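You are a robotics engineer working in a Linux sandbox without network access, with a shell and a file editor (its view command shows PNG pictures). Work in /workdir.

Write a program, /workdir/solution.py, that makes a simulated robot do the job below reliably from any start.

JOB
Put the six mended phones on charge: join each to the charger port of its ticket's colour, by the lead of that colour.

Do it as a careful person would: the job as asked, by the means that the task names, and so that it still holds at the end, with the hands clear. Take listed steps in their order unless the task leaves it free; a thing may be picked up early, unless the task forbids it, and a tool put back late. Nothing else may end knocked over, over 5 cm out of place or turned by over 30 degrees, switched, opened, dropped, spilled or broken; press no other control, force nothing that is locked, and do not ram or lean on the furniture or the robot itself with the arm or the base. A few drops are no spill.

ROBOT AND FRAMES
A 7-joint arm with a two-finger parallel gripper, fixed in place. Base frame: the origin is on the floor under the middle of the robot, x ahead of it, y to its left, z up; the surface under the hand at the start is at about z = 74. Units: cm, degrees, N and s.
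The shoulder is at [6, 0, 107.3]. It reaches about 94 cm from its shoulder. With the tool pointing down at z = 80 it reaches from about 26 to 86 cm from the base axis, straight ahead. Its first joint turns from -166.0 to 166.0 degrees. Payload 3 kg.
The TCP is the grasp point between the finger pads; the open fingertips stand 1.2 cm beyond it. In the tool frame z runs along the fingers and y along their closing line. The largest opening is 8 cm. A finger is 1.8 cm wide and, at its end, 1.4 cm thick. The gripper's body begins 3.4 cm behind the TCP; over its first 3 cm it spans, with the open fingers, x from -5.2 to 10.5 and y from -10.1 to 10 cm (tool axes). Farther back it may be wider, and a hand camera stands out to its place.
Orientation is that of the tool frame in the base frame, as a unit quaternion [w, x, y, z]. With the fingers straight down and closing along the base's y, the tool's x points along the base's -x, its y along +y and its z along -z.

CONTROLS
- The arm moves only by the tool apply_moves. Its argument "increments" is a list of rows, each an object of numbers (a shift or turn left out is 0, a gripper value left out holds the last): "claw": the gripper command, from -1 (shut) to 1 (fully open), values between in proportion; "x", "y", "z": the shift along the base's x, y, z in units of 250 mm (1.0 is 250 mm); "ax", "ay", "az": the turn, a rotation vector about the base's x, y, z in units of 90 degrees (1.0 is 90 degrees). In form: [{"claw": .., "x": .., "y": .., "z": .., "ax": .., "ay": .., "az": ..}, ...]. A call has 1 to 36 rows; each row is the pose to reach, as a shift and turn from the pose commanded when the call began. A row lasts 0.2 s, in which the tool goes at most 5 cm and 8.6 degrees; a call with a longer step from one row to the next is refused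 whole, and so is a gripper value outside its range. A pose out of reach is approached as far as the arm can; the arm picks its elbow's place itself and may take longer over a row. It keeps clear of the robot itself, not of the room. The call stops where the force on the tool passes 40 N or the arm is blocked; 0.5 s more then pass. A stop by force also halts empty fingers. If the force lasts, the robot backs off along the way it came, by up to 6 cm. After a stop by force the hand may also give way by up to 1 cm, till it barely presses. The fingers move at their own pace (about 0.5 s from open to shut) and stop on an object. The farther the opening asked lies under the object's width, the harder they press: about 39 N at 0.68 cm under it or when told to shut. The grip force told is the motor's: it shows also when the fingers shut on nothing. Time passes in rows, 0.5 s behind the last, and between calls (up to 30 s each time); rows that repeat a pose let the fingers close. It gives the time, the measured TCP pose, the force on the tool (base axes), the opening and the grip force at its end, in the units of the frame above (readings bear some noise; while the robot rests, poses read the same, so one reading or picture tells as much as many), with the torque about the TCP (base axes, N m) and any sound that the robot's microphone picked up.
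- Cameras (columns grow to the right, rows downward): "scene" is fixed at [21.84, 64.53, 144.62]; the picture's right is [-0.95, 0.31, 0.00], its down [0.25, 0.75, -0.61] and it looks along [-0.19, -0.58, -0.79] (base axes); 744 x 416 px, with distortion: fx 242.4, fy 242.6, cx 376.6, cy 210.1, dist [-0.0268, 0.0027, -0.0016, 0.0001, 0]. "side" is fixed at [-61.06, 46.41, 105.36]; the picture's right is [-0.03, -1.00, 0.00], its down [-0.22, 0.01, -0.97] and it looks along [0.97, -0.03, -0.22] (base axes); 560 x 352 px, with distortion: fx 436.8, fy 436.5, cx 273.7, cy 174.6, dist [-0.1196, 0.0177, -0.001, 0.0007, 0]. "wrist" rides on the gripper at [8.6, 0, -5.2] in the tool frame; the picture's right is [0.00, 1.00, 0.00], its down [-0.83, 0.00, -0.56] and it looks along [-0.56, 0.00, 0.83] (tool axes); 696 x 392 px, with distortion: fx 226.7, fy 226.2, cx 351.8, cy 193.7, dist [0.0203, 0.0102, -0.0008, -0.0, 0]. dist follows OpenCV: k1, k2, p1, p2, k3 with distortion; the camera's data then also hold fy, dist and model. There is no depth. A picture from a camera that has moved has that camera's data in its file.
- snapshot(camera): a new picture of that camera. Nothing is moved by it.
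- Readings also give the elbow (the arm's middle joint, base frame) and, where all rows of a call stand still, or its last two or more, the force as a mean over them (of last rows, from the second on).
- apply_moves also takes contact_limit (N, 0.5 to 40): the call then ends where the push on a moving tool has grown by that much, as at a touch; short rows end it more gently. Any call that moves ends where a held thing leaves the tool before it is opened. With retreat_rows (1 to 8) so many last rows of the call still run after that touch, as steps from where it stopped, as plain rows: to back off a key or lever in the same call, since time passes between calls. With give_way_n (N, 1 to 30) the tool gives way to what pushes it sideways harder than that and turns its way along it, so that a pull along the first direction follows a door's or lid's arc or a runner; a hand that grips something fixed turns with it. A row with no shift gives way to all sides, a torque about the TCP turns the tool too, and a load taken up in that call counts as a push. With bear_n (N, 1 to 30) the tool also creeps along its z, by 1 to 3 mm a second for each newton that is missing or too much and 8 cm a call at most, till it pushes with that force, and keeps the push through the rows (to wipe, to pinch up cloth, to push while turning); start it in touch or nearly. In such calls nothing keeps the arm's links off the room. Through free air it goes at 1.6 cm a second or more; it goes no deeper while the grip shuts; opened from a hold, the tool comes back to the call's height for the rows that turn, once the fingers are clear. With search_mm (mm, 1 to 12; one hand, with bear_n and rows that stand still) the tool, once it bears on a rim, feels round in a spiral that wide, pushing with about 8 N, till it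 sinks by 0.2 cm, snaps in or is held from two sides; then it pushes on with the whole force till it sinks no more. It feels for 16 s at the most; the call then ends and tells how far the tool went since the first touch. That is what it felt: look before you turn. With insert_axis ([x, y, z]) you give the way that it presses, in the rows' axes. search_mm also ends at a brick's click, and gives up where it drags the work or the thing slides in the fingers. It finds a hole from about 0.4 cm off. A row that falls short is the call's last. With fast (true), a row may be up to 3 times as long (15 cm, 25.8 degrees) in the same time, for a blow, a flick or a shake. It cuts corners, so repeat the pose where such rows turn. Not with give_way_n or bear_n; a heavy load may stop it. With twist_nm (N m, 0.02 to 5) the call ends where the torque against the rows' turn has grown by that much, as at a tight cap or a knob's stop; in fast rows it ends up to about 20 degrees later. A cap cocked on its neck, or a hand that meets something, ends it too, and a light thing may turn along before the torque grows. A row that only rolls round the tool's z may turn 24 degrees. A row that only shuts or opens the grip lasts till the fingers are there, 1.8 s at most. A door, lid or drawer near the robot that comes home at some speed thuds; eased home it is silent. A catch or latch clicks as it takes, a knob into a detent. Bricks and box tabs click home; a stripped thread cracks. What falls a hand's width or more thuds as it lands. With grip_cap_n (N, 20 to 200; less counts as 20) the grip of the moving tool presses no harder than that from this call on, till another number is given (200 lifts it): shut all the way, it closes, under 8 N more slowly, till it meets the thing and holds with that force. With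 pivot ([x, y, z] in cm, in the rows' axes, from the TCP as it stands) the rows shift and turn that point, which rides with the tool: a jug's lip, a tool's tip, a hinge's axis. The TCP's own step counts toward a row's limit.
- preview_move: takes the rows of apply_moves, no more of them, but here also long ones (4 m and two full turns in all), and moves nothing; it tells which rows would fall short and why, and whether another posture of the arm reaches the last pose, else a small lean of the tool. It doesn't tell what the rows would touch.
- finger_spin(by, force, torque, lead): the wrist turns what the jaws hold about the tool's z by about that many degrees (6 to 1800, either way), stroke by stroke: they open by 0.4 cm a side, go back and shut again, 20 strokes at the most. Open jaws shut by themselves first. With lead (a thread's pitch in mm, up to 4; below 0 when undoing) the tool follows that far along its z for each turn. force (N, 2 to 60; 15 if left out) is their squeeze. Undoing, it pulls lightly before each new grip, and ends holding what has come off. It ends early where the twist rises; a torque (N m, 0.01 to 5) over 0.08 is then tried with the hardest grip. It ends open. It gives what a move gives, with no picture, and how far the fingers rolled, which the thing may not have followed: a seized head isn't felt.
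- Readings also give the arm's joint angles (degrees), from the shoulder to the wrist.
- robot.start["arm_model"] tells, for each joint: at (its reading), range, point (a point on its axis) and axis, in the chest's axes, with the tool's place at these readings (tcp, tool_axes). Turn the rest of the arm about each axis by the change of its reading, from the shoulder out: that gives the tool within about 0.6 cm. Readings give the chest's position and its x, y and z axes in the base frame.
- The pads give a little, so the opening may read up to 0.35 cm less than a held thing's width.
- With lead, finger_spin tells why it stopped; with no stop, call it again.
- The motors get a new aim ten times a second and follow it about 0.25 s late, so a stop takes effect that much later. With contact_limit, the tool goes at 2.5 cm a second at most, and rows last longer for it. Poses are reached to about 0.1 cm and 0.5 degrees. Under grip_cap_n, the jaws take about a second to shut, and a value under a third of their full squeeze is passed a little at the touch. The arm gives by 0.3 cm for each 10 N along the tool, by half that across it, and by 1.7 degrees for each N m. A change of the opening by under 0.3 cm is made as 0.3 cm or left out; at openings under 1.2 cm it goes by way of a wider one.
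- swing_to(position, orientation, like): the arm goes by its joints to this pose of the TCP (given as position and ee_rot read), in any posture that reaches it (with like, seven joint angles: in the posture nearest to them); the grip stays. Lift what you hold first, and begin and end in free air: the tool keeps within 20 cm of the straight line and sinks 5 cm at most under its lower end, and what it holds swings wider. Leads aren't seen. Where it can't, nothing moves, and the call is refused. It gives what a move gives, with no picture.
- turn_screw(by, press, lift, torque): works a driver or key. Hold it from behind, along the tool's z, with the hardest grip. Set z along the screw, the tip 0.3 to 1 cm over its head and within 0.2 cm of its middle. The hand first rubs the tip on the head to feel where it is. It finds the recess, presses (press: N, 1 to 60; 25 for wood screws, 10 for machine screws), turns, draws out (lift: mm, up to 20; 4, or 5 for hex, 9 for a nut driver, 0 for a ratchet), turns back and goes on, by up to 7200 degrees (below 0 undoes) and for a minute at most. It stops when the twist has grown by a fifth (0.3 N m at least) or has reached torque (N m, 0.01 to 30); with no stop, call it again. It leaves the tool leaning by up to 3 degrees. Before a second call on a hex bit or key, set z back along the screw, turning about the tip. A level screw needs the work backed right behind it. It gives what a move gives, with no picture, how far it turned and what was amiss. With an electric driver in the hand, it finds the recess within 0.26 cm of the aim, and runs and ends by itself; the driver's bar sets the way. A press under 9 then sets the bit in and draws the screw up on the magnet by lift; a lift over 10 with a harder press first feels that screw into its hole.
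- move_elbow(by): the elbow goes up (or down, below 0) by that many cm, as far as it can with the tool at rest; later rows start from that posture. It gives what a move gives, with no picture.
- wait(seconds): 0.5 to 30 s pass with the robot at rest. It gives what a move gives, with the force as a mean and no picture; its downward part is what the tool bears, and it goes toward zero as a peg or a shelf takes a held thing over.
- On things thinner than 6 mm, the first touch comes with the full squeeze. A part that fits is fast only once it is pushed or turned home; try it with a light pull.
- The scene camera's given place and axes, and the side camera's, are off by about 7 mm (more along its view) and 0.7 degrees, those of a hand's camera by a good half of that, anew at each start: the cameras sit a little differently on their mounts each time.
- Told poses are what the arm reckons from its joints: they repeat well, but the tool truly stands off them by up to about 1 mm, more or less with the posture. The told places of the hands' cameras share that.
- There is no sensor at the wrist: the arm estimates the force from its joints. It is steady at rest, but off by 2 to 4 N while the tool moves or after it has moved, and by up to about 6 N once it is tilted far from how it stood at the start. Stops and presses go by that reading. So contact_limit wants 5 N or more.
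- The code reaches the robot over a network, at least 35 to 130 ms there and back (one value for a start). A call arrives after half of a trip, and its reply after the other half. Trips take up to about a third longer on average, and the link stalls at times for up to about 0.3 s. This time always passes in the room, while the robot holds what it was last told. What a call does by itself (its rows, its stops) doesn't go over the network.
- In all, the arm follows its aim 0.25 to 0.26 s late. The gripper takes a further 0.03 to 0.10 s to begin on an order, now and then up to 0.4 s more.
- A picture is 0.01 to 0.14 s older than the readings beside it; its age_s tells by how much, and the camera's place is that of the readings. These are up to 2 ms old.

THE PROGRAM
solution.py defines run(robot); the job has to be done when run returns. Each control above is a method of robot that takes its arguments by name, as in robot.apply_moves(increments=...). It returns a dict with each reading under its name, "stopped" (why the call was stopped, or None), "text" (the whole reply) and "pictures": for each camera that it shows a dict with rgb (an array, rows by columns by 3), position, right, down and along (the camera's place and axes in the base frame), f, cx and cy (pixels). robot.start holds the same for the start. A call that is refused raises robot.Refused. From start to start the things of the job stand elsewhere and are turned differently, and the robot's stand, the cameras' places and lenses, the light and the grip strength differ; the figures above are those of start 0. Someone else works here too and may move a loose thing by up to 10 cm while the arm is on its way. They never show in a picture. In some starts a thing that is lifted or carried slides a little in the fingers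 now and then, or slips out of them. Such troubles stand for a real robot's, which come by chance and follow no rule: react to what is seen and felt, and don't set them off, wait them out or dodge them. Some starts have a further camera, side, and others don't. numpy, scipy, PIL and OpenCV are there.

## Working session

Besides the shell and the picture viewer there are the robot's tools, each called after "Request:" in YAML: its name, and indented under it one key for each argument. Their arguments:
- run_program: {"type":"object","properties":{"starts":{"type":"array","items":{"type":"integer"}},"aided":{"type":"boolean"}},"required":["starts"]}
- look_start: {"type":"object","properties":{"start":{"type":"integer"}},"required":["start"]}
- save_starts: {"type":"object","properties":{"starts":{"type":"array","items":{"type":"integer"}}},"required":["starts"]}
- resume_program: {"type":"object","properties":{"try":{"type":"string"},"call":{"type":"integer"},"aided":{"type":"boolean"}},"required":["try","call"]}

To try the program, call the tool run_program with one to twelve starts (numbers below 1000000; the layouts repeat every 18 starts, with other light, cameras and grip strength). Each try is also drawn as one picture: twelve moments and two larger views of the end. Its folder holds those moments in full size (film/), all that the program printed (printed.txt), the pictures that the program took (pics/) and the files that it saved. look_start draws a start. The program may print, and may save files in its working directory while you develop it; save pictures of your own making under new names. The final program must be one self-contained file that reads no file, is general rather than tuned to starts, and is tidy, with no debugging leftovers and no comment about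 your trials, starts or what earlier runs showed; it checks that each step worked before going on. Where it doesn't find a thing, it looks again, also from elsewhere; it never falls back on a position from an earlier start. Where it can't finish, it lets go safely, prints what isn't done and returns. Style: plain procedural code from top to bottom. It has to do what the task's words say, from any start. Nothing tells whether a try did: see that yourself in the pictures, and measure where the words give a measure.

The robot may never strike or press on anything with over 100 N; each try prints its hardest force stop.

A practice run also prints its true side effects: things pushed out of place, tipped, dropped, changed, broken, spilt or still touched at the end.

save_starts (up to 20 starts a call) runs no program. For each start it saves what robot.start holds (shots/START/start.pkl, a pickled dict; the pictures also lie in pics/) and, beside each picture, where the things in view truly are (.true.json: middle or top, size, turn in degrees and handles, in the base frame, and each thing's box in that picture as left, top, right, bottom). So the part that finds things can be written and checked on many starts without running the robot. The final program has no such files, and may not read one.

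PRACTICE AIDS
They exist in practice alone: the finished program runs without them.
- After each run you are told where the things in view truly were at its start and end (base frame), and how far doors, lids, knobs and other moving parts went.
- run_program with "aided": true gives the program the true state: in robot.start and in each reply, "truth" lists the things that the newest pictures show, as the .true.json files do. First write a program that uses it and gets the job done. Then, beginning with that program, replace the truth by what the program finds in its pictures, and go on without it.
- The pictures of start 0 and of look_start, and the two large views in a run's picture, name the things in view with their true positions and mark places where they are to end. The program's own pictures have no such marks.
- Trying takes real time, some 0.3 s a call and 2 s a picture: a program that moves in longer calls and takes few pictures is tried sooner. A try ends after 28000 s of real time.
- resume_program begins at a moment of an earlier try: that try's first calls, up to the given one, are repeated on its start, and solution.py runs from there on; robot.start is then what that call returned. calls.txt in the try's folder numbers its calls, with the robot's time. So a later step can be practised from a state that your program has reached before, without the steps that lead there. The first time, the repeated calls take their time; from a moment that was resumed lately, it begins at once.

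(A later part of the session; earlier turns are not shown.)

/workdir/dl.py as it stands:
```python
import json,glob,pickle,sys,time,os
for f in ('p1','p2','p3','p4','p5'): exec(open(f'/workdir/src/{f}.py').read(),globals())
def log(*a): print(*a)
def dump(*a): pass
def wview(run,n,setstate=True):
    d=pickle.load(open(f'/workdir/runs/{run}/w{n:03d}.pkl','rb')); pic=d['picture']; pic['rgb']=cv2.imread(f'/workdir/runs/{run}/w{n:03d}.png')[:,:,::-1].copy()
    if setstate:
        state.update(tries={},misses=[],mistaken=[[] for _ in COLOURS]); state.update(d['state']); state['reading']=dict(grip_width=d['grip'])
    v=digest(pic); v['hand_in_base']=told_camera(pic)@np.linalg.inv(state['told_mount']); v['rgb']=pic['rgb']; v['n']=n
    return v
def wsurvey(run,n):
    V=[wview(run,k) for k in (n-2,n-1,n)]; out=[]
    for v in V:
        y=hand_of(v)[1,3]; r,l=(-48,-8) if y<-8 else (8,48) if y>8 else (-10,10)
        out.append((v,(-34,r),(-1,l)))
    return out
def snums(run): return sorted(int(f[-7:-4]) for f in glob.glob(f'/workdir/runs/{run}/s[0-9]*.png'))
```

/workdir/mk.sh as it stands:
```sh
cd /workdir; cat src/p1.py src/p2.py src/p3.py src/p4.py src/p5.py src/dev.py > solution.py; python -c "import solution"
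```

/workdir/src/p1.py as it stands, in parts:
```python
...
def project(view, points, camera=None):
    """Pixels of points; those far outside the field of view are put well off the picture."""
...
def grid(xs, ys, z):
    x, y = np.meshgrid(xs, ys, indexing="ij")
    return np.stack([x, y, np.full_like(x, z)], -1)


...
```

Request:
run_program:
  starts: [0,1,2,3,4,5,6,7,8,9,10,11]

```text
start 0: the program ran to its end; ended at 43 s after 35 calls; force stops 0; side effects: none; picture: runs/010_start0/film.png
truly, at the start (base frame, cm): yellow lead middle [13.6, 55.9, 74.2]; wide yellow plug middle [24.9, 61.3, 74.4], turned -77.0 degrees; slim yellow plug middle [26.0, 56.2, 74.3], turned -77.0 degrees; red lead middle [-4.4, 61.1, 74.3]; wide red plug middle [2.2, 71.4, 74.4], turned -41.0 degrees; slim red plug middle [6.0, 68.1, 74.3], turned -45.0 degrees; green lead middle [27.2, 32.8, 74.3]; wide green plug middle [37.1, 40.1, 74.5], turned -66.0 degrees; slim green plug middle [39.5, 35.2, 74.3], turned -65.0 degrees; purple lead middle [6.7, 62.3, 74.3]; wide purple plug middle [16.8, 69.3, 74.4], turned -65.0 degrees; slim purple plug middle [19.1, 64.6, 74.3], turned -65.0 degrees; orange lead middle [47.8, 19.9, 74.2]; wide orange plug middle [50.9, 31.9, 74.4], turned -27.0 degrees; slim orange plug middle [55.5, 29.6, 74.3], turned -27.0 degrees; blue lead middle [29.5, 38.5, 74.3]
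truly, at the end (base frame, cm): yellow lead middle [13.6, 55.9, 74.2]; wide yellow plug middle [24.9, 61.3, 74.4], turned -77.0 degrees; slim yellow plug middle [26.0, 56.2, 74.3], turned -77.0 degrees; red lead middle [-4.4, 61.1, 74.3]; wide red plug middle [2.2, 71.4, 74.4], turned -41.0 degrees; slim red plug middle [6.0, 68.1, 74.3], turned -45.0 degrees; green lead middle [27.2, 32.8, 74.3]; wide green plug middle [37.1, 40.1, 74.5], turned -66.0 degrees; slim green plug middle [39.5, 35.2, 74.3], turned -65.0 degrees; purple lead middle [6.7, 62.3, 74.3]; wide purple plug middle [16.8, 69.3, 74.4], turned -65.0 degrees; slim purple plug middle [19.1, 64.6, 74.3], turned -65.0 degrees; orange lead middle [47.8, 19.9, 74.2]; wide orange plug middle [50.9, 31.9, 74.4], turned -27.0 degrees; slim orange plug middle [55.5, 29.6, 74.3], turned -27.0 degrees; blue lead middle [29.5, 38.5, 74.3]
x

start 1: the program ran to its end; ended at 41 s after 33 calls; force stops 0; side effects: none; picture: runs/010_start1/film.png
truly, at the start (base frame, cm): yellow lead middle [16.6, 45.6, 74.2]; wide yellow plug middle [27.2, 52.0, 74.4], turned -68.0 degrees; slim yellow plug middle [29.0, 47.1, 74.3], turned -72.0 degrees; red lead middle [1.9, 49.4, 74.1]; wide red plug middle [5.3, 61.2, 74.4], turned -27.0 degrees; slim red plug middle [9.9, 59.0, 74.3], turned -29.0 degrees; green lead middle [33.8, 26.9, 74.2]; wide green plug middle [42.1, 36.0, 74.4], turned -55.0 degrees; slim green plug middle [45.1, 31.8, 74.3], turned -55.0 degrees; purple lead middle [10.5, 51.0, 74.3]; wide purple plug middle [19.3, 59.8, 74.4], turned -51.0 degrees; slim purple plug middle [21.7, 55.9, 74.3], turned -57.0 degrees; orange lead middle [43.4, 25.8, 74.2]; wide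 orange plug middle [51.4, 35.8, 74.4], turned -60.0 degrees; slim orange plug middle [54.0, 31.3, 74.3], turned -60.0 degrees; blue lead middle [34.1, 35.0, 74.2]
truly, at the end (base frame, cm): yellow lead middle [16.6, 45.6, 74.2]; wide yellow plug middle [27.2, 52.0, 74.4], turned -68.0 degrees; slim yellow plug middle [29.0, 47.1, 74.3], turned -72.0 degrees; red lead middle [1.9, 49.4, 74.1]; wide red plug middle [5.3, 61.2, 74.4], turned -27.0 degrees; slim red plug middle [9.9, 59.0, 74.3], turned -29.0 degrees; green lead middle [33.8, 26.9, 74.2]; wide green plug middle [42.1, 36.0, 74.4], turned -55.0 degrees; slim green plug middle [45.1, 31.8, 74.3], turned -55.0 degrees; purple lead middle [10.5, 51.0, 74.3]; wide purple plug middle [19.3, 59.8, 74.4], turned -51.0 degrees; slim purple plug middle [21.7, 55.9, 74.3], turned -57.0 degrees; orange lead middle [43.4, 25.8, 74.2]; wide orange plug middle [51.4, 35.8, 74.4], turned -60.0 degrees; slim orange plug middle [54.0, 31.3, 74.3], turned -60.0 degrees; blue lead middle [34.1, 35.0, 74.2]
x

start 2: the program ran to its end; ended at 41 s after 33 calls; force stops 0; side effects: none; picture: runs/010_start2/film.png
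truly, at the start (base frame, cm): yellow lead middle [19.7, 44.1, 74.3]; wide yellow plug middle [19.8, 56.5, 74.4], turned -13.0 degrees; slim yellow plug middle [24.9, 55.4, 74.3], turned -11.0 degrees; red lead middle [-4.8, 66.0, 74.4]; wide red plug middle [-1.6, 77.5, 74.4], turned -35.0 degrees; slim red plug middle [3.6, 75.8, 74.3], turned -31.0 degrees; green lead middle [30.0, 31.3, 74.2]; wide green plug middle [37.3, 41.4, 74.4], turned -48.0 degrees; slim green plug middle [40.7, 37.5, 74.3], turned -48.0 degrees; purple lead middle [-3.5, 61.4, 74.2]; wide purple plug middle [7.0, 68.6, 74.4], turned -67.0 degrees; slim purple plug middle [8.5, 63.6, 74.3], turned -65.0 degrees; orange lead middle [46.9, 16.1, 74.2]; wide orange plug middle [46.5, 28.6, 74.4], turned -10.0 degrees; slim orange plug middle [51.6, 27.6, 74.3], turned -10.0 degrees; blue lead middle [18.7, 41.5, 74.4]
truly, at the end (base frame, cm): yellow lead middle [19.7, 44.1, 74.3]; wide yellow plug middle [19.8, 56.5, 74.4], turned -13.0 degrees; slim yellow plug middle [24.9, 55.4, 74.3], turned -11.0 degrees; red lead middle [-4.8, 66.0, 74.4]; wide red plug middle [-1.6, 77.5, 74.4], turned -35.0 degrees; slim red plug middle [3.6, 75.8, 74.3], turned -31.0 degrees; green lead middle [30.0, 31.3, 74.2]; wide green plug middle [37.3, 41.4, 74.4], turned -48.0 degrees; slim green plug middle [40.7, 37.5, 74.3], turned -48.0 degrees; purple lead middle [-3.5, 61.4, 74.2]; wide purple plug middle [7.0, 68.6, 74.4], turned -67.0 degrees; slim purple plug middle [8.5, 63.6, 74.3], turned -65.0 degrees; orange lead middle [46.9, 16.1, 74.2]; wide orange plug middle [46.5, 28.6, 74.4], turned -10.0 degrees; slim orange plug middle [51.6, 27.6, 74.3], turned -10.0 degrees; blue lead middle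 [18.7, 41.5, 74.4]
x

start 3: the program ran to its end; ended at 45 s after 35 calls; force stops 0; side effects: none; picture: runs/010_start3/film.png
truly, at the start (base frame, cm): yellow lead middle [12.6, 51.3, 74.2]; wide yellow plug middle [22.6, 59.4, 74.4], turned -59.0 degrees; slim yellow plug middle [24.0, 54.8, 74.3], turned -63.0 degrees; red lead middle [5.8, 63.0, 74.3]; wide red plug middle [5.7, 75.5, 74.4], turned -11.0 degrees; slim red plug middle [10.7, 74.4, 74.3], turned -12.0 degrees; green lead middle [34.5, 25.6, 74.2]; wide green plug middle [37.4, 37.6, 74.4], turned -26.0 degrees; slim green plug middle [42.1, 35.4, 74.3], turned -26.0 degrees; purple lead middle [8.3, 57.1, 74.3]; wide purple plug middle [15.5, 67.2, 74.4], turned -44.0 degrees; slim purple plug middle [19.0, 63.4, 74.3], turned -48.0 degrees; orange lead middle [42.9, 23.6, 74.2]; wide orange plug middle [47.9, 35.0, 74.4], turned -36.0 degrees; slim orange plug middle [52.1, 31.9, 74.3], turned -36.0 degrees; blue lead middle [20.4, 47.2, 74.2]
truly, at the end (base frame, cm): yellow lead middle [12.6, 51.3, 74.2]; wide yellow plug middle [22.6, 59.4, 74.4], turned -59.0 degrees; slim yellow plug middle [24.0, 54.8, 74.3], turned -63.0 degrees; red lead middle [5.8, 63.0, 74.3]; wide red plug middle [5.7, 75.5, 74.4], turned -11.0 degrees; slim red plug middle [10.7, 74.4, 74.3], turned -12.0 degrees; green lead middle [34.5, 25.6, 74.2]; wide green plug middle [37.4, 37.6, 74.4], turned -26.0 degrees; slim green plug middle [42.1, 35.4, 74.3], turned -26.0 degrees; purple lead middle [8.3, 57.1, 74.3]; wide purple plug middle [15.5, 67.2, 74.4], turned -44.0 degrees; slim purple plug middle [19.0, 63.4, 74.3], turned -48.0 degrees; orange lead middle [42.9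, 23.6, 74.2]; wide orange plug middle [47.9, 35.0, 74.4], turned -36.0 degrees; slim orange plug middle [52.1, 31.9, 74.3], turned -36.0 degrees; blue lead middle [20.4, 47.2, 74.2]
x

start 4: the program ran to its end; ended at 39 s after 33 calls; force stops 0; side effects: none; picture: runs/010_start4/film.png
truly, at the start (base frame, cm): yellow lead middle [12.0, 52.0, 74.4]; wide yellow plug middle [22.6, 58.5, 74.4], turned -71.0 degrees; slim yellow plug middle [24.3, 53.7, 74.3], turned -72.0 degrees; red lead middle [-3.9, 57.8, 74.2]; wide red plug middle [-1.3, 70.0, 74.4], turned -24.0 degrees; slim red plug middle [3.4, 67.8, 74.3], turned -24.0 degrees; green lead middle [25.1, 33.8, 74.2]; wide green plug middle [35.5, 40.6, 74.4], turned -68.0 degrees; slim green plug middle [37.5, 35.3, 74.3], turned -64.0 degrees; purple lead middle [11.1, 53.8, 74.3]; wide purple plug middle [13.1, 66.4, 74.4], turned -25.0 degrees; slim purple plug middle [17.8, 63.8, 74.4], turned -19.0 degrees; orange lead middle [35.9, 32.2, 74.3]; wide orange plug middle [40.8, 42.5, 74.4], turned -50.0 degrees; slim orange plug middle [47.1, 39.8, 74.3], turned -49.0 degrees; blue lead middle [22.1, 47.8, 74.2]
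truly, at the end (base frame, cm): yellow lead middle [12.0, 52.0, 74.4]; wide yellow plug middle [22.6, 58.5, 74.4], turned -71.0 degrees; slim yellow plug middle [24.3, 53.7, 74.3], turned -72.0 degrees; red lead middle [-3.9, 57.8, 74.2]; wide red plug middle [-1.3, 70.0, 74.4], turned -24.0 degrees; slim red plug middle [3.4, 67.8, 74.3], turned -24.0 degrees; green lead middle [25.1, 33.8, 74.2]; wide green plug middle [35.5, 40.6, 74.4], turned -68.0 degrees; slim green plug middle [37.5, 35.3, 74.3], turned -64.0 degrees; purple lead middle [11.1, 53.8, 74.3]; wide purple plug middle [13.1, 66.4, 74.4], turned -25.0 degrees; slim purple plug middle [17.8, 63.8, 74.4], turned -19.0 degrees; orange lead middle [35.9, 32.2, 74.3]; wide orange plug middle [40.8, 42.5, 74.4], turned -50.0 degrees; slim orange plug middle [47.1, 39.8, 74.3], turned -49.0 degrees; blue lead middle [22.1, 47.8, 74.2]
x

start 5: the program ran to its end; ended at 41 s after 33 calls; force stops 0; side effects: none; picture: runs/010_start5/film.png
truly, at the start (base frame, cm): yellow lead middle [15.7, 47.5, 74.3]; wide yellow plug middle [25.9, 54.6, 74.4], turned -66.0 degrees; slim yellow plug middle [27.9, 49.9, 74.3], turned -67.0 degrees; red lead middle [-5.3, 60.4, 74.2]; wide red plug middle [3.3, 69.4, 74.4], turned -56.0 degrees; slim red plug middle [6.2, 65.1, 74.3], turned -56.0 degrees; green lead middle [26.6, 21.3, 74.2]; wide green plug middle [31.9, 32.6, 74.4], turned -36.0 degrees; slim green plug middle [35.9, 29.4, 74.3], turned -40.0 degrees; purple lead middle [11.8, 51.6, 74.3]; wide purple plug middle [13.4, 63.7, 74.4], turned -20.0 degrees; slim purple plug middle [18.3, 62.4, 74.3], turned -19.0 degrees; orange lead middle [43.1, 12.2, 74.2]; wide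 orange plug middle [47.3, 23.9, 74.4], turned -32.0 degrees; slim orange plug middle [51.7, 21.1, 74.3], turned -32.0 degrees; blue lead middle [22.5, 31.0, 74.2]
truly, at the end (base frame, cm): yellow lead middle [15.7, 47.5, 74.3]; wide yellow plug middle [25.9, 54.6, 74.4], turned -66.0 degrees; slim yellow plug middle [27.9, 49.9, 74.3], turned -67.0 degrees; red lead middle [-5.3, 60.4, 74.2]; wide red plug middle [3.3, 69.4, 74.4], turned -56.0 degrees; slim red plug middle [6.2, 65.1, 74.3], turned -56.0 degrees; green lead middle [26.6, 21.3, 74.2]; wide green plug middle [31.9, 32.6, 74.4], turned -36.0 degrees; slim green plug middle [35.9, 29.4, 74.3], turned -40.0 degrees; purple lead middle [11.8, 51.6, 74.3]; wide purple plug middle [13.4, 63.7, 74.4], turned -20.0 degrees; slim purple plug middle [18.3, 62.4, 74.3], turned -19.0 degrees; orange lead middle [43.1, 12.2, 74.2]; wide orange plug middle [47.3, 23.9, 74.4], turned -32.0 degrees; slim orange plug middle [51.7, 21.1, 74.3], turned -32.0 degrees; blue lead middle [22.5, 31.0, 74.2]
x

start 6: the program ran to its end; ended at 40 s after 33 calls; force stops 0; side effects: none; picture: runs/010_start6/film.png
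truly, at the start (base frame, cm): yellow lead middle [12.6, 41.2, 74.2]; wide yellow plug middle [17.7, 52.0, 74.4], turned -44.0 degrees; slim yellow plug middle [22.5, 49.4, 74.3], turned -39.0 degrees; red lead middle [-10.0, 65.6, 74.2]; wide red plug middle [1.3, 70.8, 74.4], turned -77.0 degrees; slim red plug middle [2.4, 65.7, 74.3], turned -77.0 degrees; green lead middle [29.8, 24.9, 74.2]; wide green plug middle [38.0, 34.2, 74.4], turned -54.0 degrees; slim green plug middle [41.1, 30.0, 74.3], turned -54.0 degrees; purple lead middle [3.1, 39.1, 74.0]; wide purple plug middle [11.1, 49.9, 74.4], turned -45.0 degrees; slim purple plug middle [14.2, 42.9, 74.4], turned -50.0 degrees; orange lead middle [32.4, 12.0, 74.1]; wide orange plug middle [37.8, 23.2, 74.4], turned -38.0 degrees; slim orange plug middle [41.9, 20.0, 74.3], turned -38.0 degrees; blue lead middle [19.4, 34.1, 74.2]
truly, at the end (base frame, cm): yellow lead middle [12.6, 41.2, 74.2]; wide yellow plug middle [17.7, 52.0, 74.4], turned -44.0 degrees; slim yellow plug middle [22.5, 49.4, 74.3], turned -39.0 degrees; red lead middle [-10.0, 65.6, 74.2]; wide red plug middle [1.3, 70.8, 74.4], turned -77.0 degrees; slim red plug middle [2.4, 65.7, 74.3], turned -77.0 degrees; green lead middle [29.8, 24.9, 74.2]; wide green plug middle [38.0, 34.2, 74.4], turned -54.0 degrees; slim green plug middle [41.1, 30.0, 74.3], turned -54.0 degrees; purple lead middle [3.1, 39.1, 74.0]; wide purple plug middle [11.1, 49.9, 74.4], turned -45.0 degrees; slim purple plug middle [14.2, 42.9, 74.4], turned -50.0 degrees; orange lead middle [32.4, 12.0, 74.1]; wide orange plug middle [37.8, 23.2, 74.4], turned -38.0 degrees; slim orange plug middle [41.9, 20.0, 74.3], turned -38.0 degrees; blue lead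 middle [19.4, 34.1, 74.2]
x

start 7: the program ran to its end; ended at 65 s after 43 calls; force stops 0; side effects: none; picture: runs/010_start7/film.png
truly, at the start (base frame, cm): yellow lead middle [19.7, 51.7, 74.2]; wide yellow plug middle [20.2, 64.2, 74.4], turned -14.0 degrees; slim yellow plug middle [25.2, 62.8, 74.3], turned -14.0 degrees; red lead middle [-3.8, 54.3, 74.1]; wide red plug middle [2.2, 65.4, 74.4], turned -40.0 degrees; slim red plug middle [5.6, 61.9, 74.4], turned -38.0 degrees; green lead middle [28.2, 31.3, 74.2]; wide green plug middle [34.0, 42.1, 74.4], turned -48.0 degrees; slim green plug middle [38.3, 38.9, 74.3], turned -42.0 degrees; purple lead middle [6.1, 63.7, 74.2]; wide purple plug middle [13.0, 74.0, 74.4], turned -45.0 degrees; slim purple plug middle [16.5, 70.2, 74.3], turned -45.0 degrees; orange lead middle [34.0, 18.1, 74.1]; wide orange plug middle [38.8, 29.6, 74.4], turned -34.0 degrees; slim orange plug middle [43.0, 26.7, 74.3], turned -34.0 degrees; blue lead middle [29.8, 40.0, 74.3]
truly, at the end (base frame, cm): yellow lead middle [19.7, 51.7, 74.2]; wide yellow plug middle [20.2, 64.2, 74.4], turned -14.0 degrees; slim yellow plug middle [25.2, 62.8, 74.3], turned -14.0 degrees; red lead middle [-3.8, 54.3, 74.1]; wide red plug middle [2.2, 65.4, 74.4], turned -40.0 degrees; slim red plug middle [5.6, 61.9, 74.4], turned -38.0 degrees; green lead middle [28.2, 31.3, 74.2]; wide green plug middle [34.0, 42.1, 74.4], turned -48.0 degrees; slim green plug middle [38.3, 38.9, 74.3], turned -42.0 degrees; purple lead middle [6.1, 63.7, 74.2]; wide purple plug middle [13.0, 74.0, 74.4], turned -45.0 degrees; slim purple plug middle [16.5, 70.2, 74.3], turned -45.0 degrees; orange lead middle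 [34.0, 18.1, 74.1]; wide orange plug middle [38.8, 29.6, 74.4], turned -34.0 degrees; slim orange plug middle [43.0, 26.7, 74.3], turned -34.0 degrees; blue lead middle [29.8, 40.0, 74.3]
x

start 8: the program ran to its end; ended at 45 s after 37 calls; force stops 0; side effects: none; picture: runs/010_start8/film.png
truly, at the start (base frame, cm): yellow lead middle [12.1, 53.9, 74.2]; wide yellow plug middle [22.9, 60.3, 74.4], turned -66.0 degrees; slim yellow plug middle [24.2, 55.2, 74.3], turned -68.0 degrees; red lead middle [0.5, 64.3, 74.2]; wide red plug middle [2.5, 76.6, 74.4], turned -21.0 degrees; slim red plug middle [7.3, 74.7, 74.3], turned -21.0 degrees; green lead middle [25.1, 32.1, 74.3]; wide green plug middle [30.7, 43.2, 74.4], turned -39.0 degrees; slim green plug middle [34.7, 39.9, 74.3], turned -39.0 degrees; purple lead middle [5.4, 55.0, 74.3]; wide purple plug middle [8.1, 68.6, 74.4], turned -19.0 degrees; slim purple plug middle [12.4, 63.4, 74.4], turned -14.0 degrees; orange lead middle [39.0, 23.1, 74.2]; wide orange plug middle [45.3, 33.8, 74.4], turned -43.0 degrees; slim orange plug middle [49.1, 30.2, 74.3], turned -43.0 degrees; blue lead middle [30.0, 40.7, 74.2]
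truly, at the end (base frame, cm): yellow lead middle [12.1, 53.9, 74.2]; wide yellow plug middle [22.9, 60.3, 74.4], turned -66.0 degrees; slim yellow plug middle [24.2, 55.2, 74.3], turned -68.0 degrees; red lead middle [0.5, 64.3, 74.2]; wide red plug middle [2.5, 76.6, 74.4], turned -21.0 degrees; slim red plug middle [7.3, 74.7, 74.3], turned -21.0 degrees; green lead middle [25.1, 32.1, 74.3]; wide green plug middle [30.7, 43.2, 74.4], turned -39.0 degrees; slim green plug middle [34.7, 39.9, 74.3], turned -39.0 degrees; purple lead middle [5.4, 55.0, 74.3]; wide purple plug middle [8.1, 68.6, 74.4], turned -19.0 degrees; slim purple plug middle [12.4, 63.4, 74.4], turned -14.0 degrees; orange lead middle [39.0, 23.1, 74.2]; wide orange plug middle [45.3, 33.8, 74.4], turned -43.0 degrees; slim orange plug middle [49.1, 30.2, 74.3], turned -43.0 degrees; blue lead middle [30.0, 40.7, 74.2]
x

start 9: the program ran to its end; ended at 40 s after 33 calls; force stops 0; side effects: none; picture: runs/010_start9/film.png
truly, at the start (base frame, cm): yellow lead middle [12.0, 41.5, 74.2]; wide yellow plug middle [22.2, 48.6, 74.4], turned -67.0 degrees; slim yellow plug middle [24.2, 43.8, 74.3], turned -67.0 degrees; red lead middle [-7.9, 66.8, 74.2]; wide red plug middle [2.9, 73.0, 74.4], turned -72.0 degrees; slim red plug middle [4.5, 68.0, 74.3], turned -72.0 degrees; green lead middle [30.2, 19.2, 74.4]; wide green plug middle [34.6, 31.3, 74.4], turned -33.0 degrees; slim green plug middle [39.2, 27.3, 74.3], turned -31.0 degrees; purple lead middle [1.2, 48.8, 74.2]; wide purple plug middle [7.8, 59.3, 74.4], turned -44.0 degrees; slim purple plug middle [11.5, 55.6, 74.3], turned -44.0 degrees; orange lead middle [30.8, 16.6, 74.3]; wide orange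 plug middle [40.9, 23.8, 74.5], turned -59.0 degrees; slim orange plug middle [42.9, 19.0, 74.3], turned -63.0 degrees; blue lead middle [28.9, 31.5, 74.2]
truly, at the end (base frame, cm): yellow lead middle [12.0, 41.5, 74.2]; wide yellow plug middle [22.2, 48.6, 74.4], turned -67.0 degrees; slim yellow plug middle [24.2, 43.8, 74.3], turned -67.0 degrees; red lead middle [-7.9, 66.8, 74.2]; wide red plug middle [2.9, 73.0, 74.4], turned -72.0 degrees; slim red plug middle [4.5, 68.0, 74.3], turned -72.0 degrees; green lead middle [30.2, 19.2, 74.4]; wide green plug middle [34.6, 31.3, 74.4], turned -33.0 degrees; slim green plug middle [39.2, 27.3, 74.3], turned -31.0 degrees; purple lead middle [1.2, 48.8, 74.2]; wide purple plug middle [7.8, 59.3, 74.4], turned -44.0 degrees; slim purple plug middle [11.5, 55.6, 74.3], turned -44.0 degrees; orange lead middle [30.8, 16.6, 74.3]; wide orange plug middle [40.9, 23.8, 74.5], turned -59.0 degrees; slim orange plug middle [42.9, 19.0, 74.3], turned -63.0 degrees; blue lead middle [28.9, 31.5, 74.2]
x

start 10: the program ran to its end; ended at 63 s after 43 calls; force stops 0; side effects: none; picture: runs/010_start10/film.png
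truly, at the start (base frame, cm): yellow lead middle [38.2, 45.7, 74.3]; wide yellow plug middle [44.8, 56.1, 74.4], turned -41.0 degrees; slim yellow plug middle [48.5, 52.6, 74.3], turned -45.0 degrees; red lead middle [17.5, 59.7, 74.2]; wide red plug middle [24.3, 70.1, 74.4], turned -45.0 degrees; slim red plug middle [27.9, 66.4, 74.3], turned -45.0 degrees; green lead middle [48.2, 29.9, 74.2]; wide green plug middle [57.4, 38.1, 74.4], turned -60.0 degrees; slim green plug middle [60.0, 33.6, 74.3], turned -60.0 degrees; purple lead middle [32.7, 46.3, 74.3]; wide purple plug middle [33.2, 58.8, 74.4], turned -15.0 degrees; slim purple plug middle [37.9, 57.4, 74.4], turned -16.0 degrees; orange lead middle [56.3, 11.3, 74.2]; wide orange plug middle [57.5, 23.6, 74.4], turned -17.0 degrees; slim orange plug middle [62.4, 22.0, 74.3], turned -17.0 degrees; blue lead middle [37.9, 36.0, 74.2]
truly, at the end (base frame, cm): yellow lead middle [38.2, 45.7, 74.3]; wide yellow plug middle [44.8, 56.1, 74.4], turned -41.0 degrees; slim yellow plug middle [48.5, 52.6, 74.3], turned -45.0 degrees; red lead middle [17.5, 59.7, 74.2]; wide red plug middle [24.3, 70.1, 74.4], turned -45.0 degrees; slim red plug middle [27.9, 66.4, 74.3], turned -45.0 degrees; green lead middle [48.2, 29.9, 74.2]; wide green plug middle [57.4, 38.1, 74.4], turned -60.0 degrees; slim green plug middle [60.0, 33.6, 74.3], turned -60.0 degrees; purple lead middle [32.7, 46.3, 74.3]; wide purple plug middle [33.2, 58.8, 74.4], turned -15.0 degrees; slim purple plug middle [37.9, 57.4, 74.4], turned -16.0 degrees; orange lead middle [56.3, 11.3, 74.2]; wide orange plug middle [57.5, 23.6, 74.4], turned -17.0 degrees; slim orange plug middle [62.4, 22.0, 74.3], turned -17.0 degrees; blue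 lead middle [37.9, 36.0, 74.2]
x

start 11: the program ran to its end; ended at 41 s after 33 calls; force stops 0; side effects: none; picture: runs/010_start11/film.png
truly, at the start (base frame, cm): yellow lead middle [30.6, 44.0, 74.2]; wide yellow plug middle [32.9, 55.1, 74.4], turned -6.0 degrees; slim yellow plug middle [38.1, 54.5, 74.3], turned -6.0 degrees; red lead middle [6.3, 50.7, 74.0]; wide red plug middle [12.9, 61.2, 74.4], turned -44.0 degrees; slim red plug middle [16.6, 57.5, 74.3], turned -44.0 degrees; green lead middle [41.1, 24.4, 74.2]; wide green plug middle [45.8, 35.9, 74.4], turned -34.0 degrees; slim green plug middle [50.1, 32.9, 74.3], turned -34.0 degrees; purple lead middle [14.0, 57.4, 74.3]; wide purple plug middle [23.0, 66.6, 74.4], turned -68.0 degrees; slim purple plug middle [24.9, 61.7, 74.3], turned -68.0 degrees; orange lead middle [53.7, 21.1, 74.2]; wide orange plug middle [61.4, 30.8, 74.4], turned -51.0 degrees; slim orange plug middle [64.7, 26.8, 74.3], turned -51.0 degrees; blue lead middle [32.1, 35.9, 74.2]
truly, at the end (base frame, cm): yellow lead middle [30.6, 44.0, 74.2]; wide yellow plug middle [32.9, 55.1, 74.4], turned -6.0 degrees; slim yellow plug middle [38.1, 54.5, 74.3], turned -6.0 degrees; red lead middle [6.3, 50.7, 74.0]; wide red plug middle [12.9, 61.2, 74.4], turned -44.0 degrees; slim red plug middle [16.6, 57.5, 74.3], turned -44.0 degrees; green lead middle [41.1, 24.4, 74.2]; wide green plug middle [45.8, 35.9, 74.4], turned -34.0 degrees; slim green plug middle [50.1, 32.9, 74.3], turned -34.0 degrees; purple lead middle [14.0, 57.4, 74.3]; wide purple plug middle [23.0, 66.6, 74.4], turned -68.0 degrees; slim purple plug middle [24.9, 61.7, 74.3], turned -68.0 degrees; orange lead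 middle [53.7, 21.1, 74.2]; wide orange plug middle [61.4, 30.8, 74.4], turned -51.0 degrees; slim orange plug middle [64.7, 26.8, 74.3], turned -51.0 degrees; blue lead middle [32.1, 35.9, 74.2]
x
```

Request:
run_program:
  starts: [12,13,14,15,16,17]

```text
start 12: the program ran to its end; ended at 42 s after 33 calls; force stops 0; side effects: none; picture: runs/011_start12/film.png
truly, at the start (base frame, cm): yellow lead middle [40.0, 8.6, 74.2]; wide yellow plug middle [52.2, 6.7, 74.4], turned -111.0 degrees; slim yellow plug middle [50.3, 1.8, 74.3], turned -111.0 degrees; red lead middle [30.2, 33.2, 74.2]; wide red plug middle [41.9, 28.9, 74.4], turned -122.0 degrees; slim red plug middle [39.1, 24.5, 74.3], turned -122.0 degrees; green lead middle [32.1, -16.9, 74.2]; wide green plug middle [43.2, -11.5, 74.4], turned -76.0 degrees; slim green plug middle [44.5, -16.5, 74.3], turned -76.0 degrees; purple lead middle [36.4, 21.3, 74.2]; wide purple plug middle [47.6, 15.9, 74.4], turned -128.0 degrees; slim purple plug middle [44.4, 11.8, 74.3], turned -128.0 degrees; orange lead middle [35.9, -38.5, 74.2]; wide orange plug middle [46.2, -31.5, 74.4], turned -68.0 degrees; slim orange plug middle [48.1, -36.3, 74.3], turned -68.0 degrees; blue lead middle [38.0, -6.6, 74.2]
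truly, at the end (base frame, cm): yellow lead middle [40.0, 8.6, 74.2]; wide yellow plug middle [52.2, 6.7, 74.4], turned -111.0 degrees; slim yellow plug middle [50.3, 1.8, 74.3], turned -111.0 degrees; red lead middle [30.2, 33.2, 74.2]; wide red plug middle [41.9, 28.9, 74.4], turned -122.0 degrees; slim red plug middle [39.1, 24.5, 74.3], turned -122.0 degrees; green lead middle [32.1, -16.9, 74.2]; wide green plug middle [43.2, -11.5, 74.4], turned -76.0 degrees; slim green plug middle [44.5, -16.5, 74.3], turned -76.0 degrees; purple lead middle [36.4, 21.3, 74.2]; wide purple plug middle [47.6, 15.9, 74.4], turned -128.0 degrees; slim purple plug middle [44.4, 11.8, 74.3], turned -128.0 degrees; orange lead middle [35.9, -38.5, 74.2]; wide orange plug middle [46.2, -31.5, 74.4], turned -68.0 degrees; slim orange plug middle [48.1, -36.3, 74.3], turned -68.0 degrees; blue lead middle [38.0, -6.6, 74.2]
x

start 13: the program ran to its end; ended at 40 s after 33 calls; force stops 0; side effects: none; picture: runs/011_start13/film.png
truly, at the start (base frame, cm): yellow lead middle [25.6, 39.1, 74.3]; wide yellow plug middle [29.7, 50.9, 74.4], turned -32.0 degrees; slim yellow plug middle [33.8, 48.2, 74.3], turned -31.0 degrees; red lead middle [5.4, 51.9, 74.2]; wide red plug middle [12.7, 62.0, 74.4], turned -48.0 degrees; slim red plug middle [16.2, 58.1, 74.3], turned -48.0 degrees; green lead middle [44.1, 25.1, 74.2]; wide green plug middle [48.6, 36.6, 74.4], turned -34.0 degrees; slim green plug middle [52.9, 33.7, 74.3], turned -34.0 degrees; purple lead middle [19.3, 48.9, 74.2]; wide purple plug middle [21.3, 61.2, 74.4], turned -21.0 degrees; slim purple plug middle [26.1, 59.3, 74.3], turned -21.0 degrees; orange lead middle [47.3, 16.4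, 74.2]; wide orange plug middle [54.3, 26.6, 74.4], turned -47.0 degrees; slim orange plug middle [57.9, 22.9, 74.3], turned -47.0 degrees; blue lead middle [25.5, 38.1, 74.3]
truly, at the end (base frame, cm): yellow lead middle [25.6, 39.1, 74.3]; wide yellow plug middle [29.7, 50.9, 74.4], turned -32.0 degrees; slim yellow plug middle [33.8, 48.2, 74.3], turned -31.0 degrees; red lead middle [5.4, 51.9, 74.2]; wide red plug middle [12.7, 62.0, 74.4], turned -48.0 degrees; slim red plug middle [16.2, 58.1, 74.3], turned -48.0 degrees; green lead middle [44.1, 25.1, 74.2]; wide green plug middle [48.6, 36.6, 74.4], turned -34.0 degrees; slim green plug middle [52.9, 33.7, 74.3], turned -34.0 degrees; purple lead middle [19.3, 48.9, 74.2]; wide purple plug middle [21.3, 61.2, 74.4], turned -21.0 degrees; slim purple plug middle [26.1, 59.3, 74.3], turned -21.0 degrees; orange lead middle [47.3, 16.4, 74.2]; wide orange plug middle [54.3, 26.6, 74.4], turned -47.0 degrees; slim orange plug middle [57.9, 22.9, 74.3], turned -47.0 degrees; blue lead middle [25.5, 38.1, 74.3]
x

start 14: the program ran to its end; ended at 40 s after 33 calls; force stops 0; side effects: none; picture: runs/011_start14/film.png
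truly, at the start (base frame, cm): yellow lead middle [21.5, 50.0, 74.2]; wide yellow plug middle [29.7, 59.4, 74.4], turned -53.0 degrees; slim yellow plug middle [32.8, 55.2, 74.3], turned -53.0 degrees; red lead middle [2.4, 66.3, 74.2]; wide red plug middle [9.9, 76.2, 74.4], turned -49.0 degrees; slim red plug middle [13.3, 72.3, 74.3], turned -49.0 degrees; green lead middle [39.1, 32.1, 74.2]; wide green plug middle [47.1, 41.7, 74.4], turned -52.0 degrees; slim green plug middle [50.2, 37.6, 74.3], turned -52.0 degrees; purple lead middle [11.6, 60.5, 74.2]; wide purple plug middle [20.0, 69.7, 74.4], turned -54.0 degrees; slim purple plug middle [23.0, 65.5, 74.3], turned -54.0 degrees; orange lead middle [47.2, 28.6, 74.2]; wide orange plug middle [57.7, 35.2, 74.4], turned -70.0 degrees; slim orange plug middle [59.5, 30.3, 74.3], turned -70.0 degrees; blue lead middle [30.8, 38.4, 74.2]
truly, at the end (base frame, cm): yellow lead middle [21.5, 50.0, 74.2]; wide yellow plug middle [29.7, 59.4, 74.4], turned -53.0 degrees; slim yellow plug middle [32.8, 55.2, 74.3], turned -53.0 degrees; red lead middle [2.4, 66.3, 74.2]; wide red plug middle [9.9, 76.2, 74.4], turned -49.0 degrees; slim red plug middle [13.3, 72.3, 74.3], turned -49.0 degrees; green lead middle [39.1, 32.1, 74.2]; wide green plug middle [47.1, 41.7, 74.4], turned -52.0 degrees; slim green plug middle [50.2, 37.6, 74.3], turned -52.0 degrees; purple lead middle [11.6, 60.5, 74.2]; wide purple plug middle [20.0, 69.7, 74.4], turned -54.0 degrees; slim purple plug middle [23.0, 65.5, 74.3], turned -54.0 degrees; orange lead middle [47.2, 28.6, 74.2]; wide orange plug middle [57.7, 35.2, 74.4], turned -70.0 degrees; slim orange plug middle [59.5, 30.3, 74.3], turned -70.0 degrees; blue lead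 middle [30.8, 38.4, 74.2]
x

start 15: the program ran to its end; ended at 39 s after 33 calls; force stops 0; side effects: none; picture: runs/011_start15/film.png
truly, at the start (base frame, cm): yellow lead middle [15.8, 50.2, 74.2]; wide yellow plug middle [25.8, 57.5, 74.4], turned -66.0 degrees; slim yellow plug middle [27.9, 52.7, 74.3], turned -66.0 degrees; red lead middle [-2.0, 58.8, 74.3]; wide red plug middle [2.5, 70.4, 74.4], turned -34.0 degrees; slim red plug middle [6.7, 67.6, 74.4], turned -35.0 degrees; green lead middle [29.0, 24.2, 74.2]; wide green plug middle [34.0, 36.8, 74.4], turned -29.0 degrees; slim green plug middle [36.6, 32.0, 74.4], turned -27.0 degrees; purple lead middle [5.4, 60.2, 74.3]; wide purple plug middle [16.6, 65.7, 74.4], turned -75.0 degrees; slim purple plug middle [17.8, 60.6, 74.3], turned -76.0 degrees; orange lead middle [35.6, 21.5, 74.2]; wide orange plug middle [42.9, 31.5, 74.4], turned -44.0 degrees; slim orange plug middle [46.4, 27.7, 74.3], turned -49.0 degrees; blue lead middle [29.2, 35.8, 74.2]
truly, at the end (base frame, cm): yellow lead middle [15.8, 50.2, 74.2]; wide yellow plug middle [25.8, 57.5, 74.4], turned -66.0 degrees; slim yellow plug middle [27.9, 52.7, 74.3], turned -66.0 degrees; red lead middle [-2.0, 58.8, 74.3]; wide red plug middle [2.5, 70.4, 74.4], turned -34.0 degrees; slim red plug middle [6.7, 67.6, 74.4], turned -35.0 degrees; green lead middle [29.0, 24.2, 74.2]; wide green plug middle [34.0, 36.8, 74.4], turned -29.0 degrees; slim green plug middle [36.6, 32.0, 74.4], turned -27.0 degrees; purple lead middle [5.4, 60.2, 74.3]; wide purple plug middle [16.6, 65.7, 74.4], turned -75.0 degrees; slim purple plug middle [17.8, 60.6, 74.3], turned -76.0 degrees; orange lead middle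 [35.6, 21.5, 74.2]; wide orange plug middle [42.9, 31.5, 74.4], turned -44.0 degrees; slim orange plug middle [46.4, 27.7, 74.3], turned -49.0 degrees; blue lead middle [29.2, 35.8, 74.2]
x

start 16: the program ran to its end; ended at 39 s after 33 calls; force stops 0; side effects: none; picture: runs/011_start16/film.png
truly, at the start (base frame, cm): yellow lead middle [15.5, 50.6, 74.2]; wide yellow plug middle [21.8, 61.3, 74.4], turned -43.0 degrees; slim yellow plug middle [25.6, 57.8, 74.3], turned -43.0 degrees; red lead middle [-1.1, 69.5, 74.3]; wide red plug middle [6.7, 79.1, 74.4], turned -48.0 degrees; slim red plug middle [9.8, 75.4, 74.3], turned -51.0 degrees; green lead middle [22.1, 34.2, 74.3]; wide green plug middle [30.7, 42.3, 74.4], turned -62.0 degrees; slim green plug middle [34.0, 39.0, 74.3], turned -56.0 degrees; purple lead middle [4.9, 65.3, 74.2]; wide purple plug middle [16.7, 69.3, 74.4], turned -80.0 degrees; slim purple plug middle [17.2, 64.2, 74.3], turned -84.0 degrees; orange lead middle [42.5, 23.7, 74.2]; wide orange plug middle [43.2, 36.1, 74.4], turned -15.0 degrees; slim orange plug middle [48.2, 34.8, 74.3], turned -15.0 degrees; blue lead middle [20.8, 38.4, 74.3]
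truly, at the end (base frame, cm): yellow lead middle [15.5, 50.6, 74.2]; wide yellow plug middle [21.8, 61.3, 74.4], turned -43.0 degrees; slim yellow plug middle [25.6, 57.8, 74.3], turned -43.0 degrees; red lead middle [-1.1, 69.5, 74.3]; wide red plug middle [6.7, 79.1, 74.4], turned -48.0 degrees; slim red plug middle [9.8, 75.4, 74.3], turned -51.0 degrees; green lead middle [22.1, 34.2, 74.3]; wide green plug middle [30.7, 42.3, 74.4], turned -62.0 degrees; slim green plug middle [34.0, 39.0, 74.3], turned -56.0 degrees; purple lead middle [4.9, 65.3, 74.2]; wide purple plug middle [16.7, 69.3, 74.4], turned -80.0 degrees; slim purple plug middle [17.2, 64.2, 74.3], turned -84.0 degrees; orange lead middle [42.5, 23.7, 74.2]; wide orange plug middle [43.2, 36.1, 74.4], turned -15.0 degrees; slim orange plug middle [48.2, 34.8, 74.3], turned -15.0 degrees; blue lead middle [20.8, 38.4, 74.3]
x

start 17: the program ran to its end; ended at 39 s after 33 calls; force stops 0; side effects: none; picture: runs/011_start17/film.png
truly, at the start (base frame, cm): yellow lead middle [24.6, 40.5, 74.3]; wide yellow plug middle [33.9, 48.7, 74.4], turned -60.0 degrees; slim yellow plug middle [36.4, 44.2, 74.3], turned -62.0 degrees; red lead middle [9.3, 61.7, 74.2]; wide red plug middle [15.2, 72.6, 74.4], turned -41.0 degrees; slim red plug middle [19.1, 69.2, 74.3], turned -41.0 degrees; green lead middle [48.8, 16.8, 74.4]; wide green plug middle [48.9, 29.6, 74.4], turned -15.0 degrees; slim green plug middle [53.9, 27.6, 74.4], turned -10.0 degrees; purple lead middle [16.3, 41.7, 74.3]; wide purple plug middle [19.1, 54.3, 74.4], turned -22.0 degrees; slim purple plug middle [22.8, 51.6, 74.3], turned -23.0 degrees; orange lead middle [49.5, 19.2, 74.3];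 wide orange plug middle [59.3, 26.8, 74.4], turned -59.0 degrees; slim orange plug middle [61.6, 22.2, 74.3], turned -64.0 degrees; blue lead middle [33.2, 28.8, 74.2]
truly, at the end (base frame, cm): yellow lead middle [24.6, 40.5, 74.3]; wide yellow plug middle [33.9, 48.7, 74.4], turned -60.0 degrees; slim yellow plug middle [36.4, 44.2, 74.3], turned -62.0 degrees; red lead middle [9.3, 61.7, 74.2]; wide red plug middle [15.2, 72.6, 74.4], turned -41.0 degrees; slim red plug middle [19.1, 69.2, 74.3], turned -41.0 degrees; green lead middle [48.8, 16.8, 74.4]; wide green plug middle [48.9, 29.6, 74.4], turned -15.0 degrees; slim green plug middle [53.9, 27.6, 74.4], turned -10.0 degrees; purple lead middle [16.3, 41.7, 74.3]; wide purple plug middle [19.1, 54.3, 74.4], turned -22.0 degrees; slim purple plug middle [22.8, 51.6, 74.3], turned -23.0 degrees; orange lead middle [49.5, 19.2, 74.3]; wide orange plug middle [59.3, 26.8, 74.4], turned -59.0 degrees; slim orange plug middle [61.6, 22.2, 74.3], turned -64.0 degrees; blue lead middle [33.2, 28.8, 74.2]
x
```

```bash
cd /workdir && sh mk.sh; for s in 12 13 14 15 16 17; do ln -sfn 011_start$s runs/010_start$s; done; cat > all18.py <<'EOF'
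exec(open('dl.py').read())
ims=[]
for s in map(int,sys.argv[1:]):
    run=f'010_start{s}'; n=snums(run)[0]; V=[wview(run,k) for k in range(n+1,n+5)]; S=wsurvey(run,n)
    xs,ys=np.arange(-41,0,0.08),np.arange(-46,42,0.08); im=np.zeros((len(xs),len(ys),3),np.uint8); P=grid(xs,ys,0.25)
    for view,lo,hi in S:
        px=project(view,P).astype(np.float32); m=(ys>lo[1]+1)&(ys<hi[1]-1)
        im[:,m]=cv2.remap(view['rgb'],px[...,0],px[...,1],cv2.INTER_LINEAR)[:,m,::-1]
    for v,(lo,hi) in zip(V,((-99,-18),(-18,0),(0,18),(18,99))):
        px=project(v,P).astype(np.float32); m=((ys>lo)&(ys<=hi))[None]&(px[...,1]>0)&(px[...,1]<240)&(px[...,0]>0)&(px[...,0]<695)
        im[m]=cv2.remap(v['rgb'],px[...,0],px[...,1],cv2.INTER_LINEAR)[...,::-1][m]
    cv2.imwrite(f'v/lay{s}.png',im)
    im=cv2.resize(im,None,fx=0.47,fy=0.47,interpolation=cv2.INTER_AREA); cv2.putText(im,str(s),(3,16),0,0.6,(255,0,255),2); ims.append(im)
cv2.imwrite('v/a.png',np.vstack([np.hstack(ims[i:i+3]) for i in range(0,len(ims),3)]))
EOF
python all18.py $(seq 0 17)
```

```text
(no output)
```

View /workdir/v/a.png

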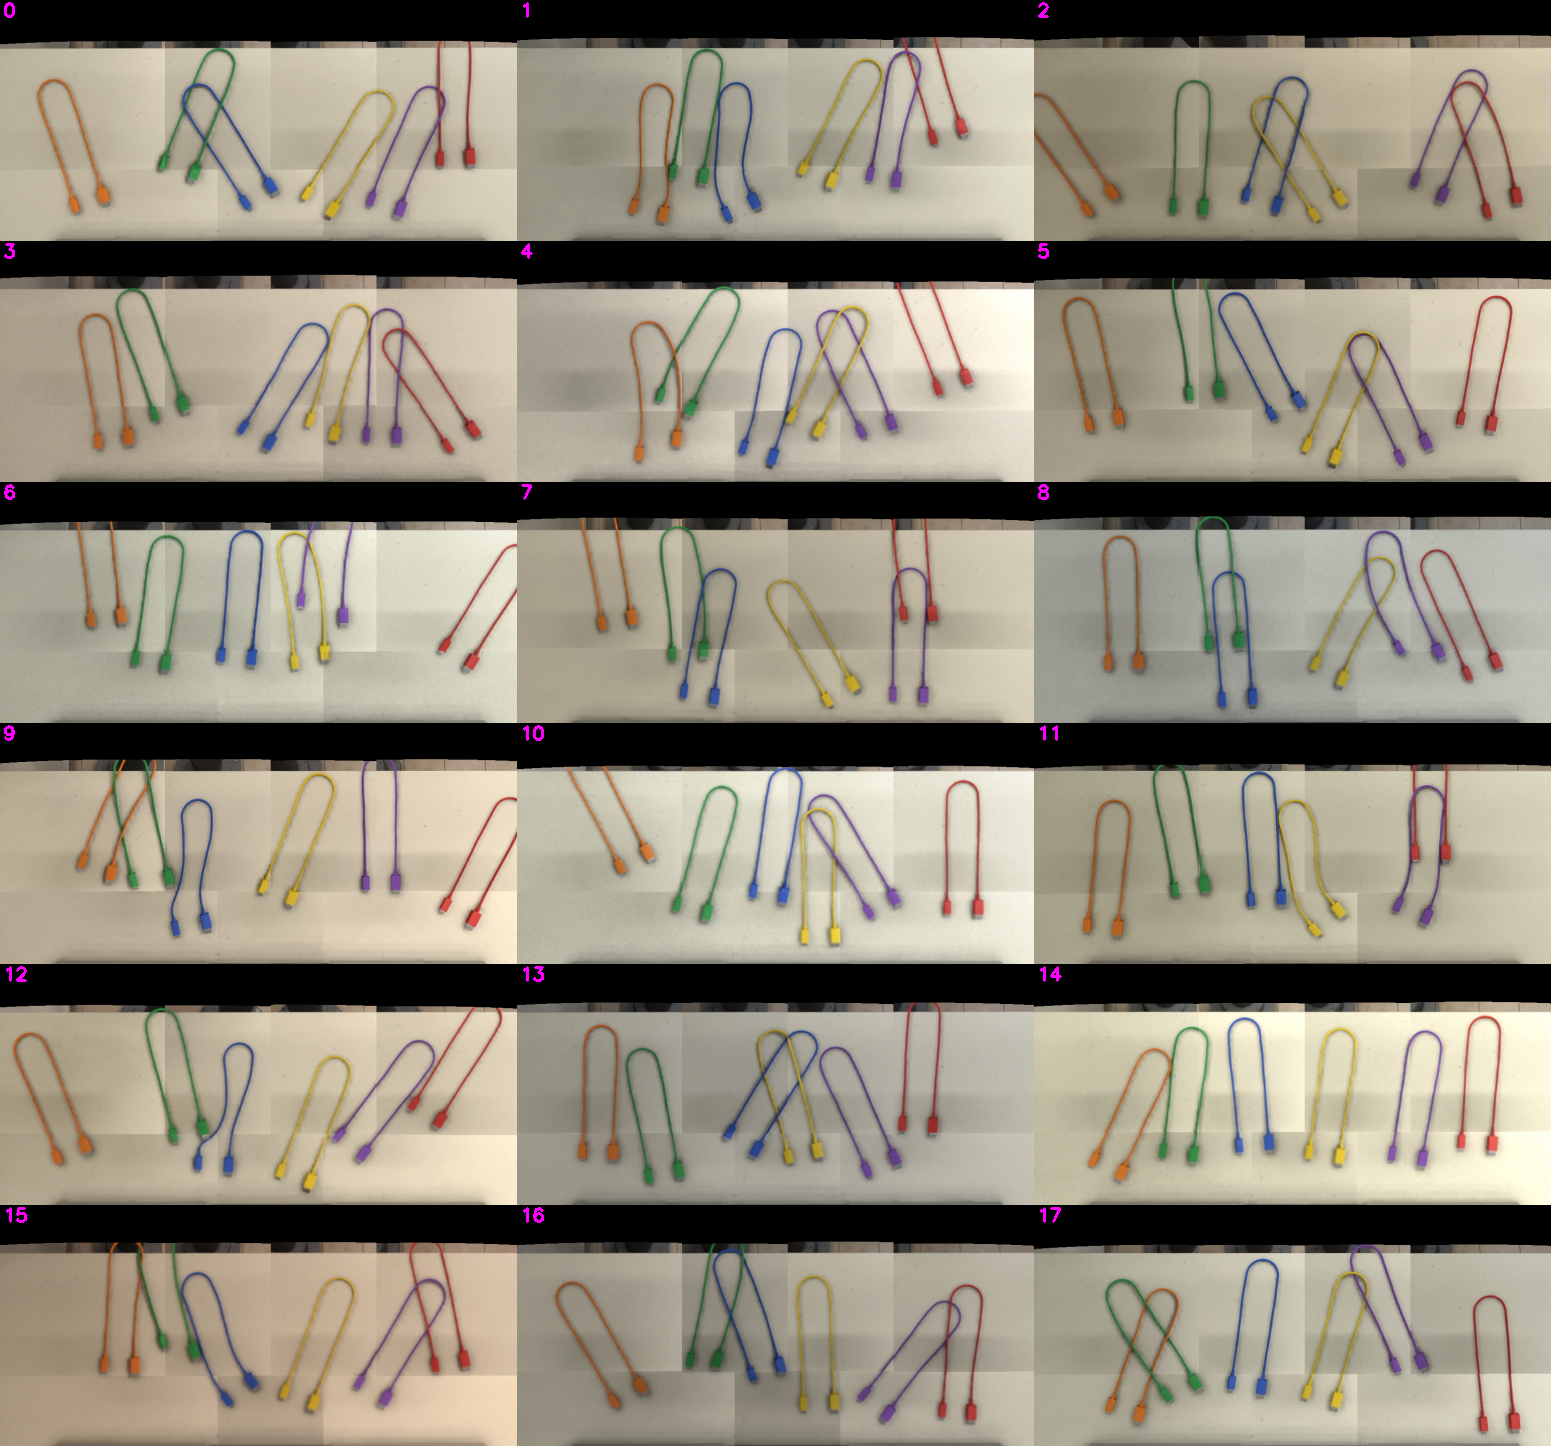

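```bash
cd /workdir && cat > zoom.py <<'EOF'
import cv2,numpy as np
C=[(0,-11),(0,28),(1,22),(2,-1),(2,27),(3,21),(4,-19),(4,9),(5,9),(7,-13),(7,21),(8,-13),(8,13),(9,-24),(10,4),(11,21),(13,-1),(15,-23),(15,27),(16,-10),(16,27),(17,-23),(17,12),(6,5)]
ims=[]
for s,y in C:
    im=cv2.imread(f'v/lay{s}.png'); j=int((y+46)/0.08); im=im[75:400,j-95:j+95].copy(); im=cv2.resize(im,None,fx=1.05,fy=1.05,interpolation=cv2.INTER_CUBIC)
    im=np.clip((im/255.)**0.75*255,0,255).astype(np.uint8); cv2.putText(im,str(s),(3,36),0,0.6,(255,0,255),2); ims.append(im)
cv2.imwrite('v/a.png',np.vstack([np.hstack(ims[i:i+8]) for i in range(0,len(ims),8)]))
EOF
python zoom.py
```

```text
(no output)
```

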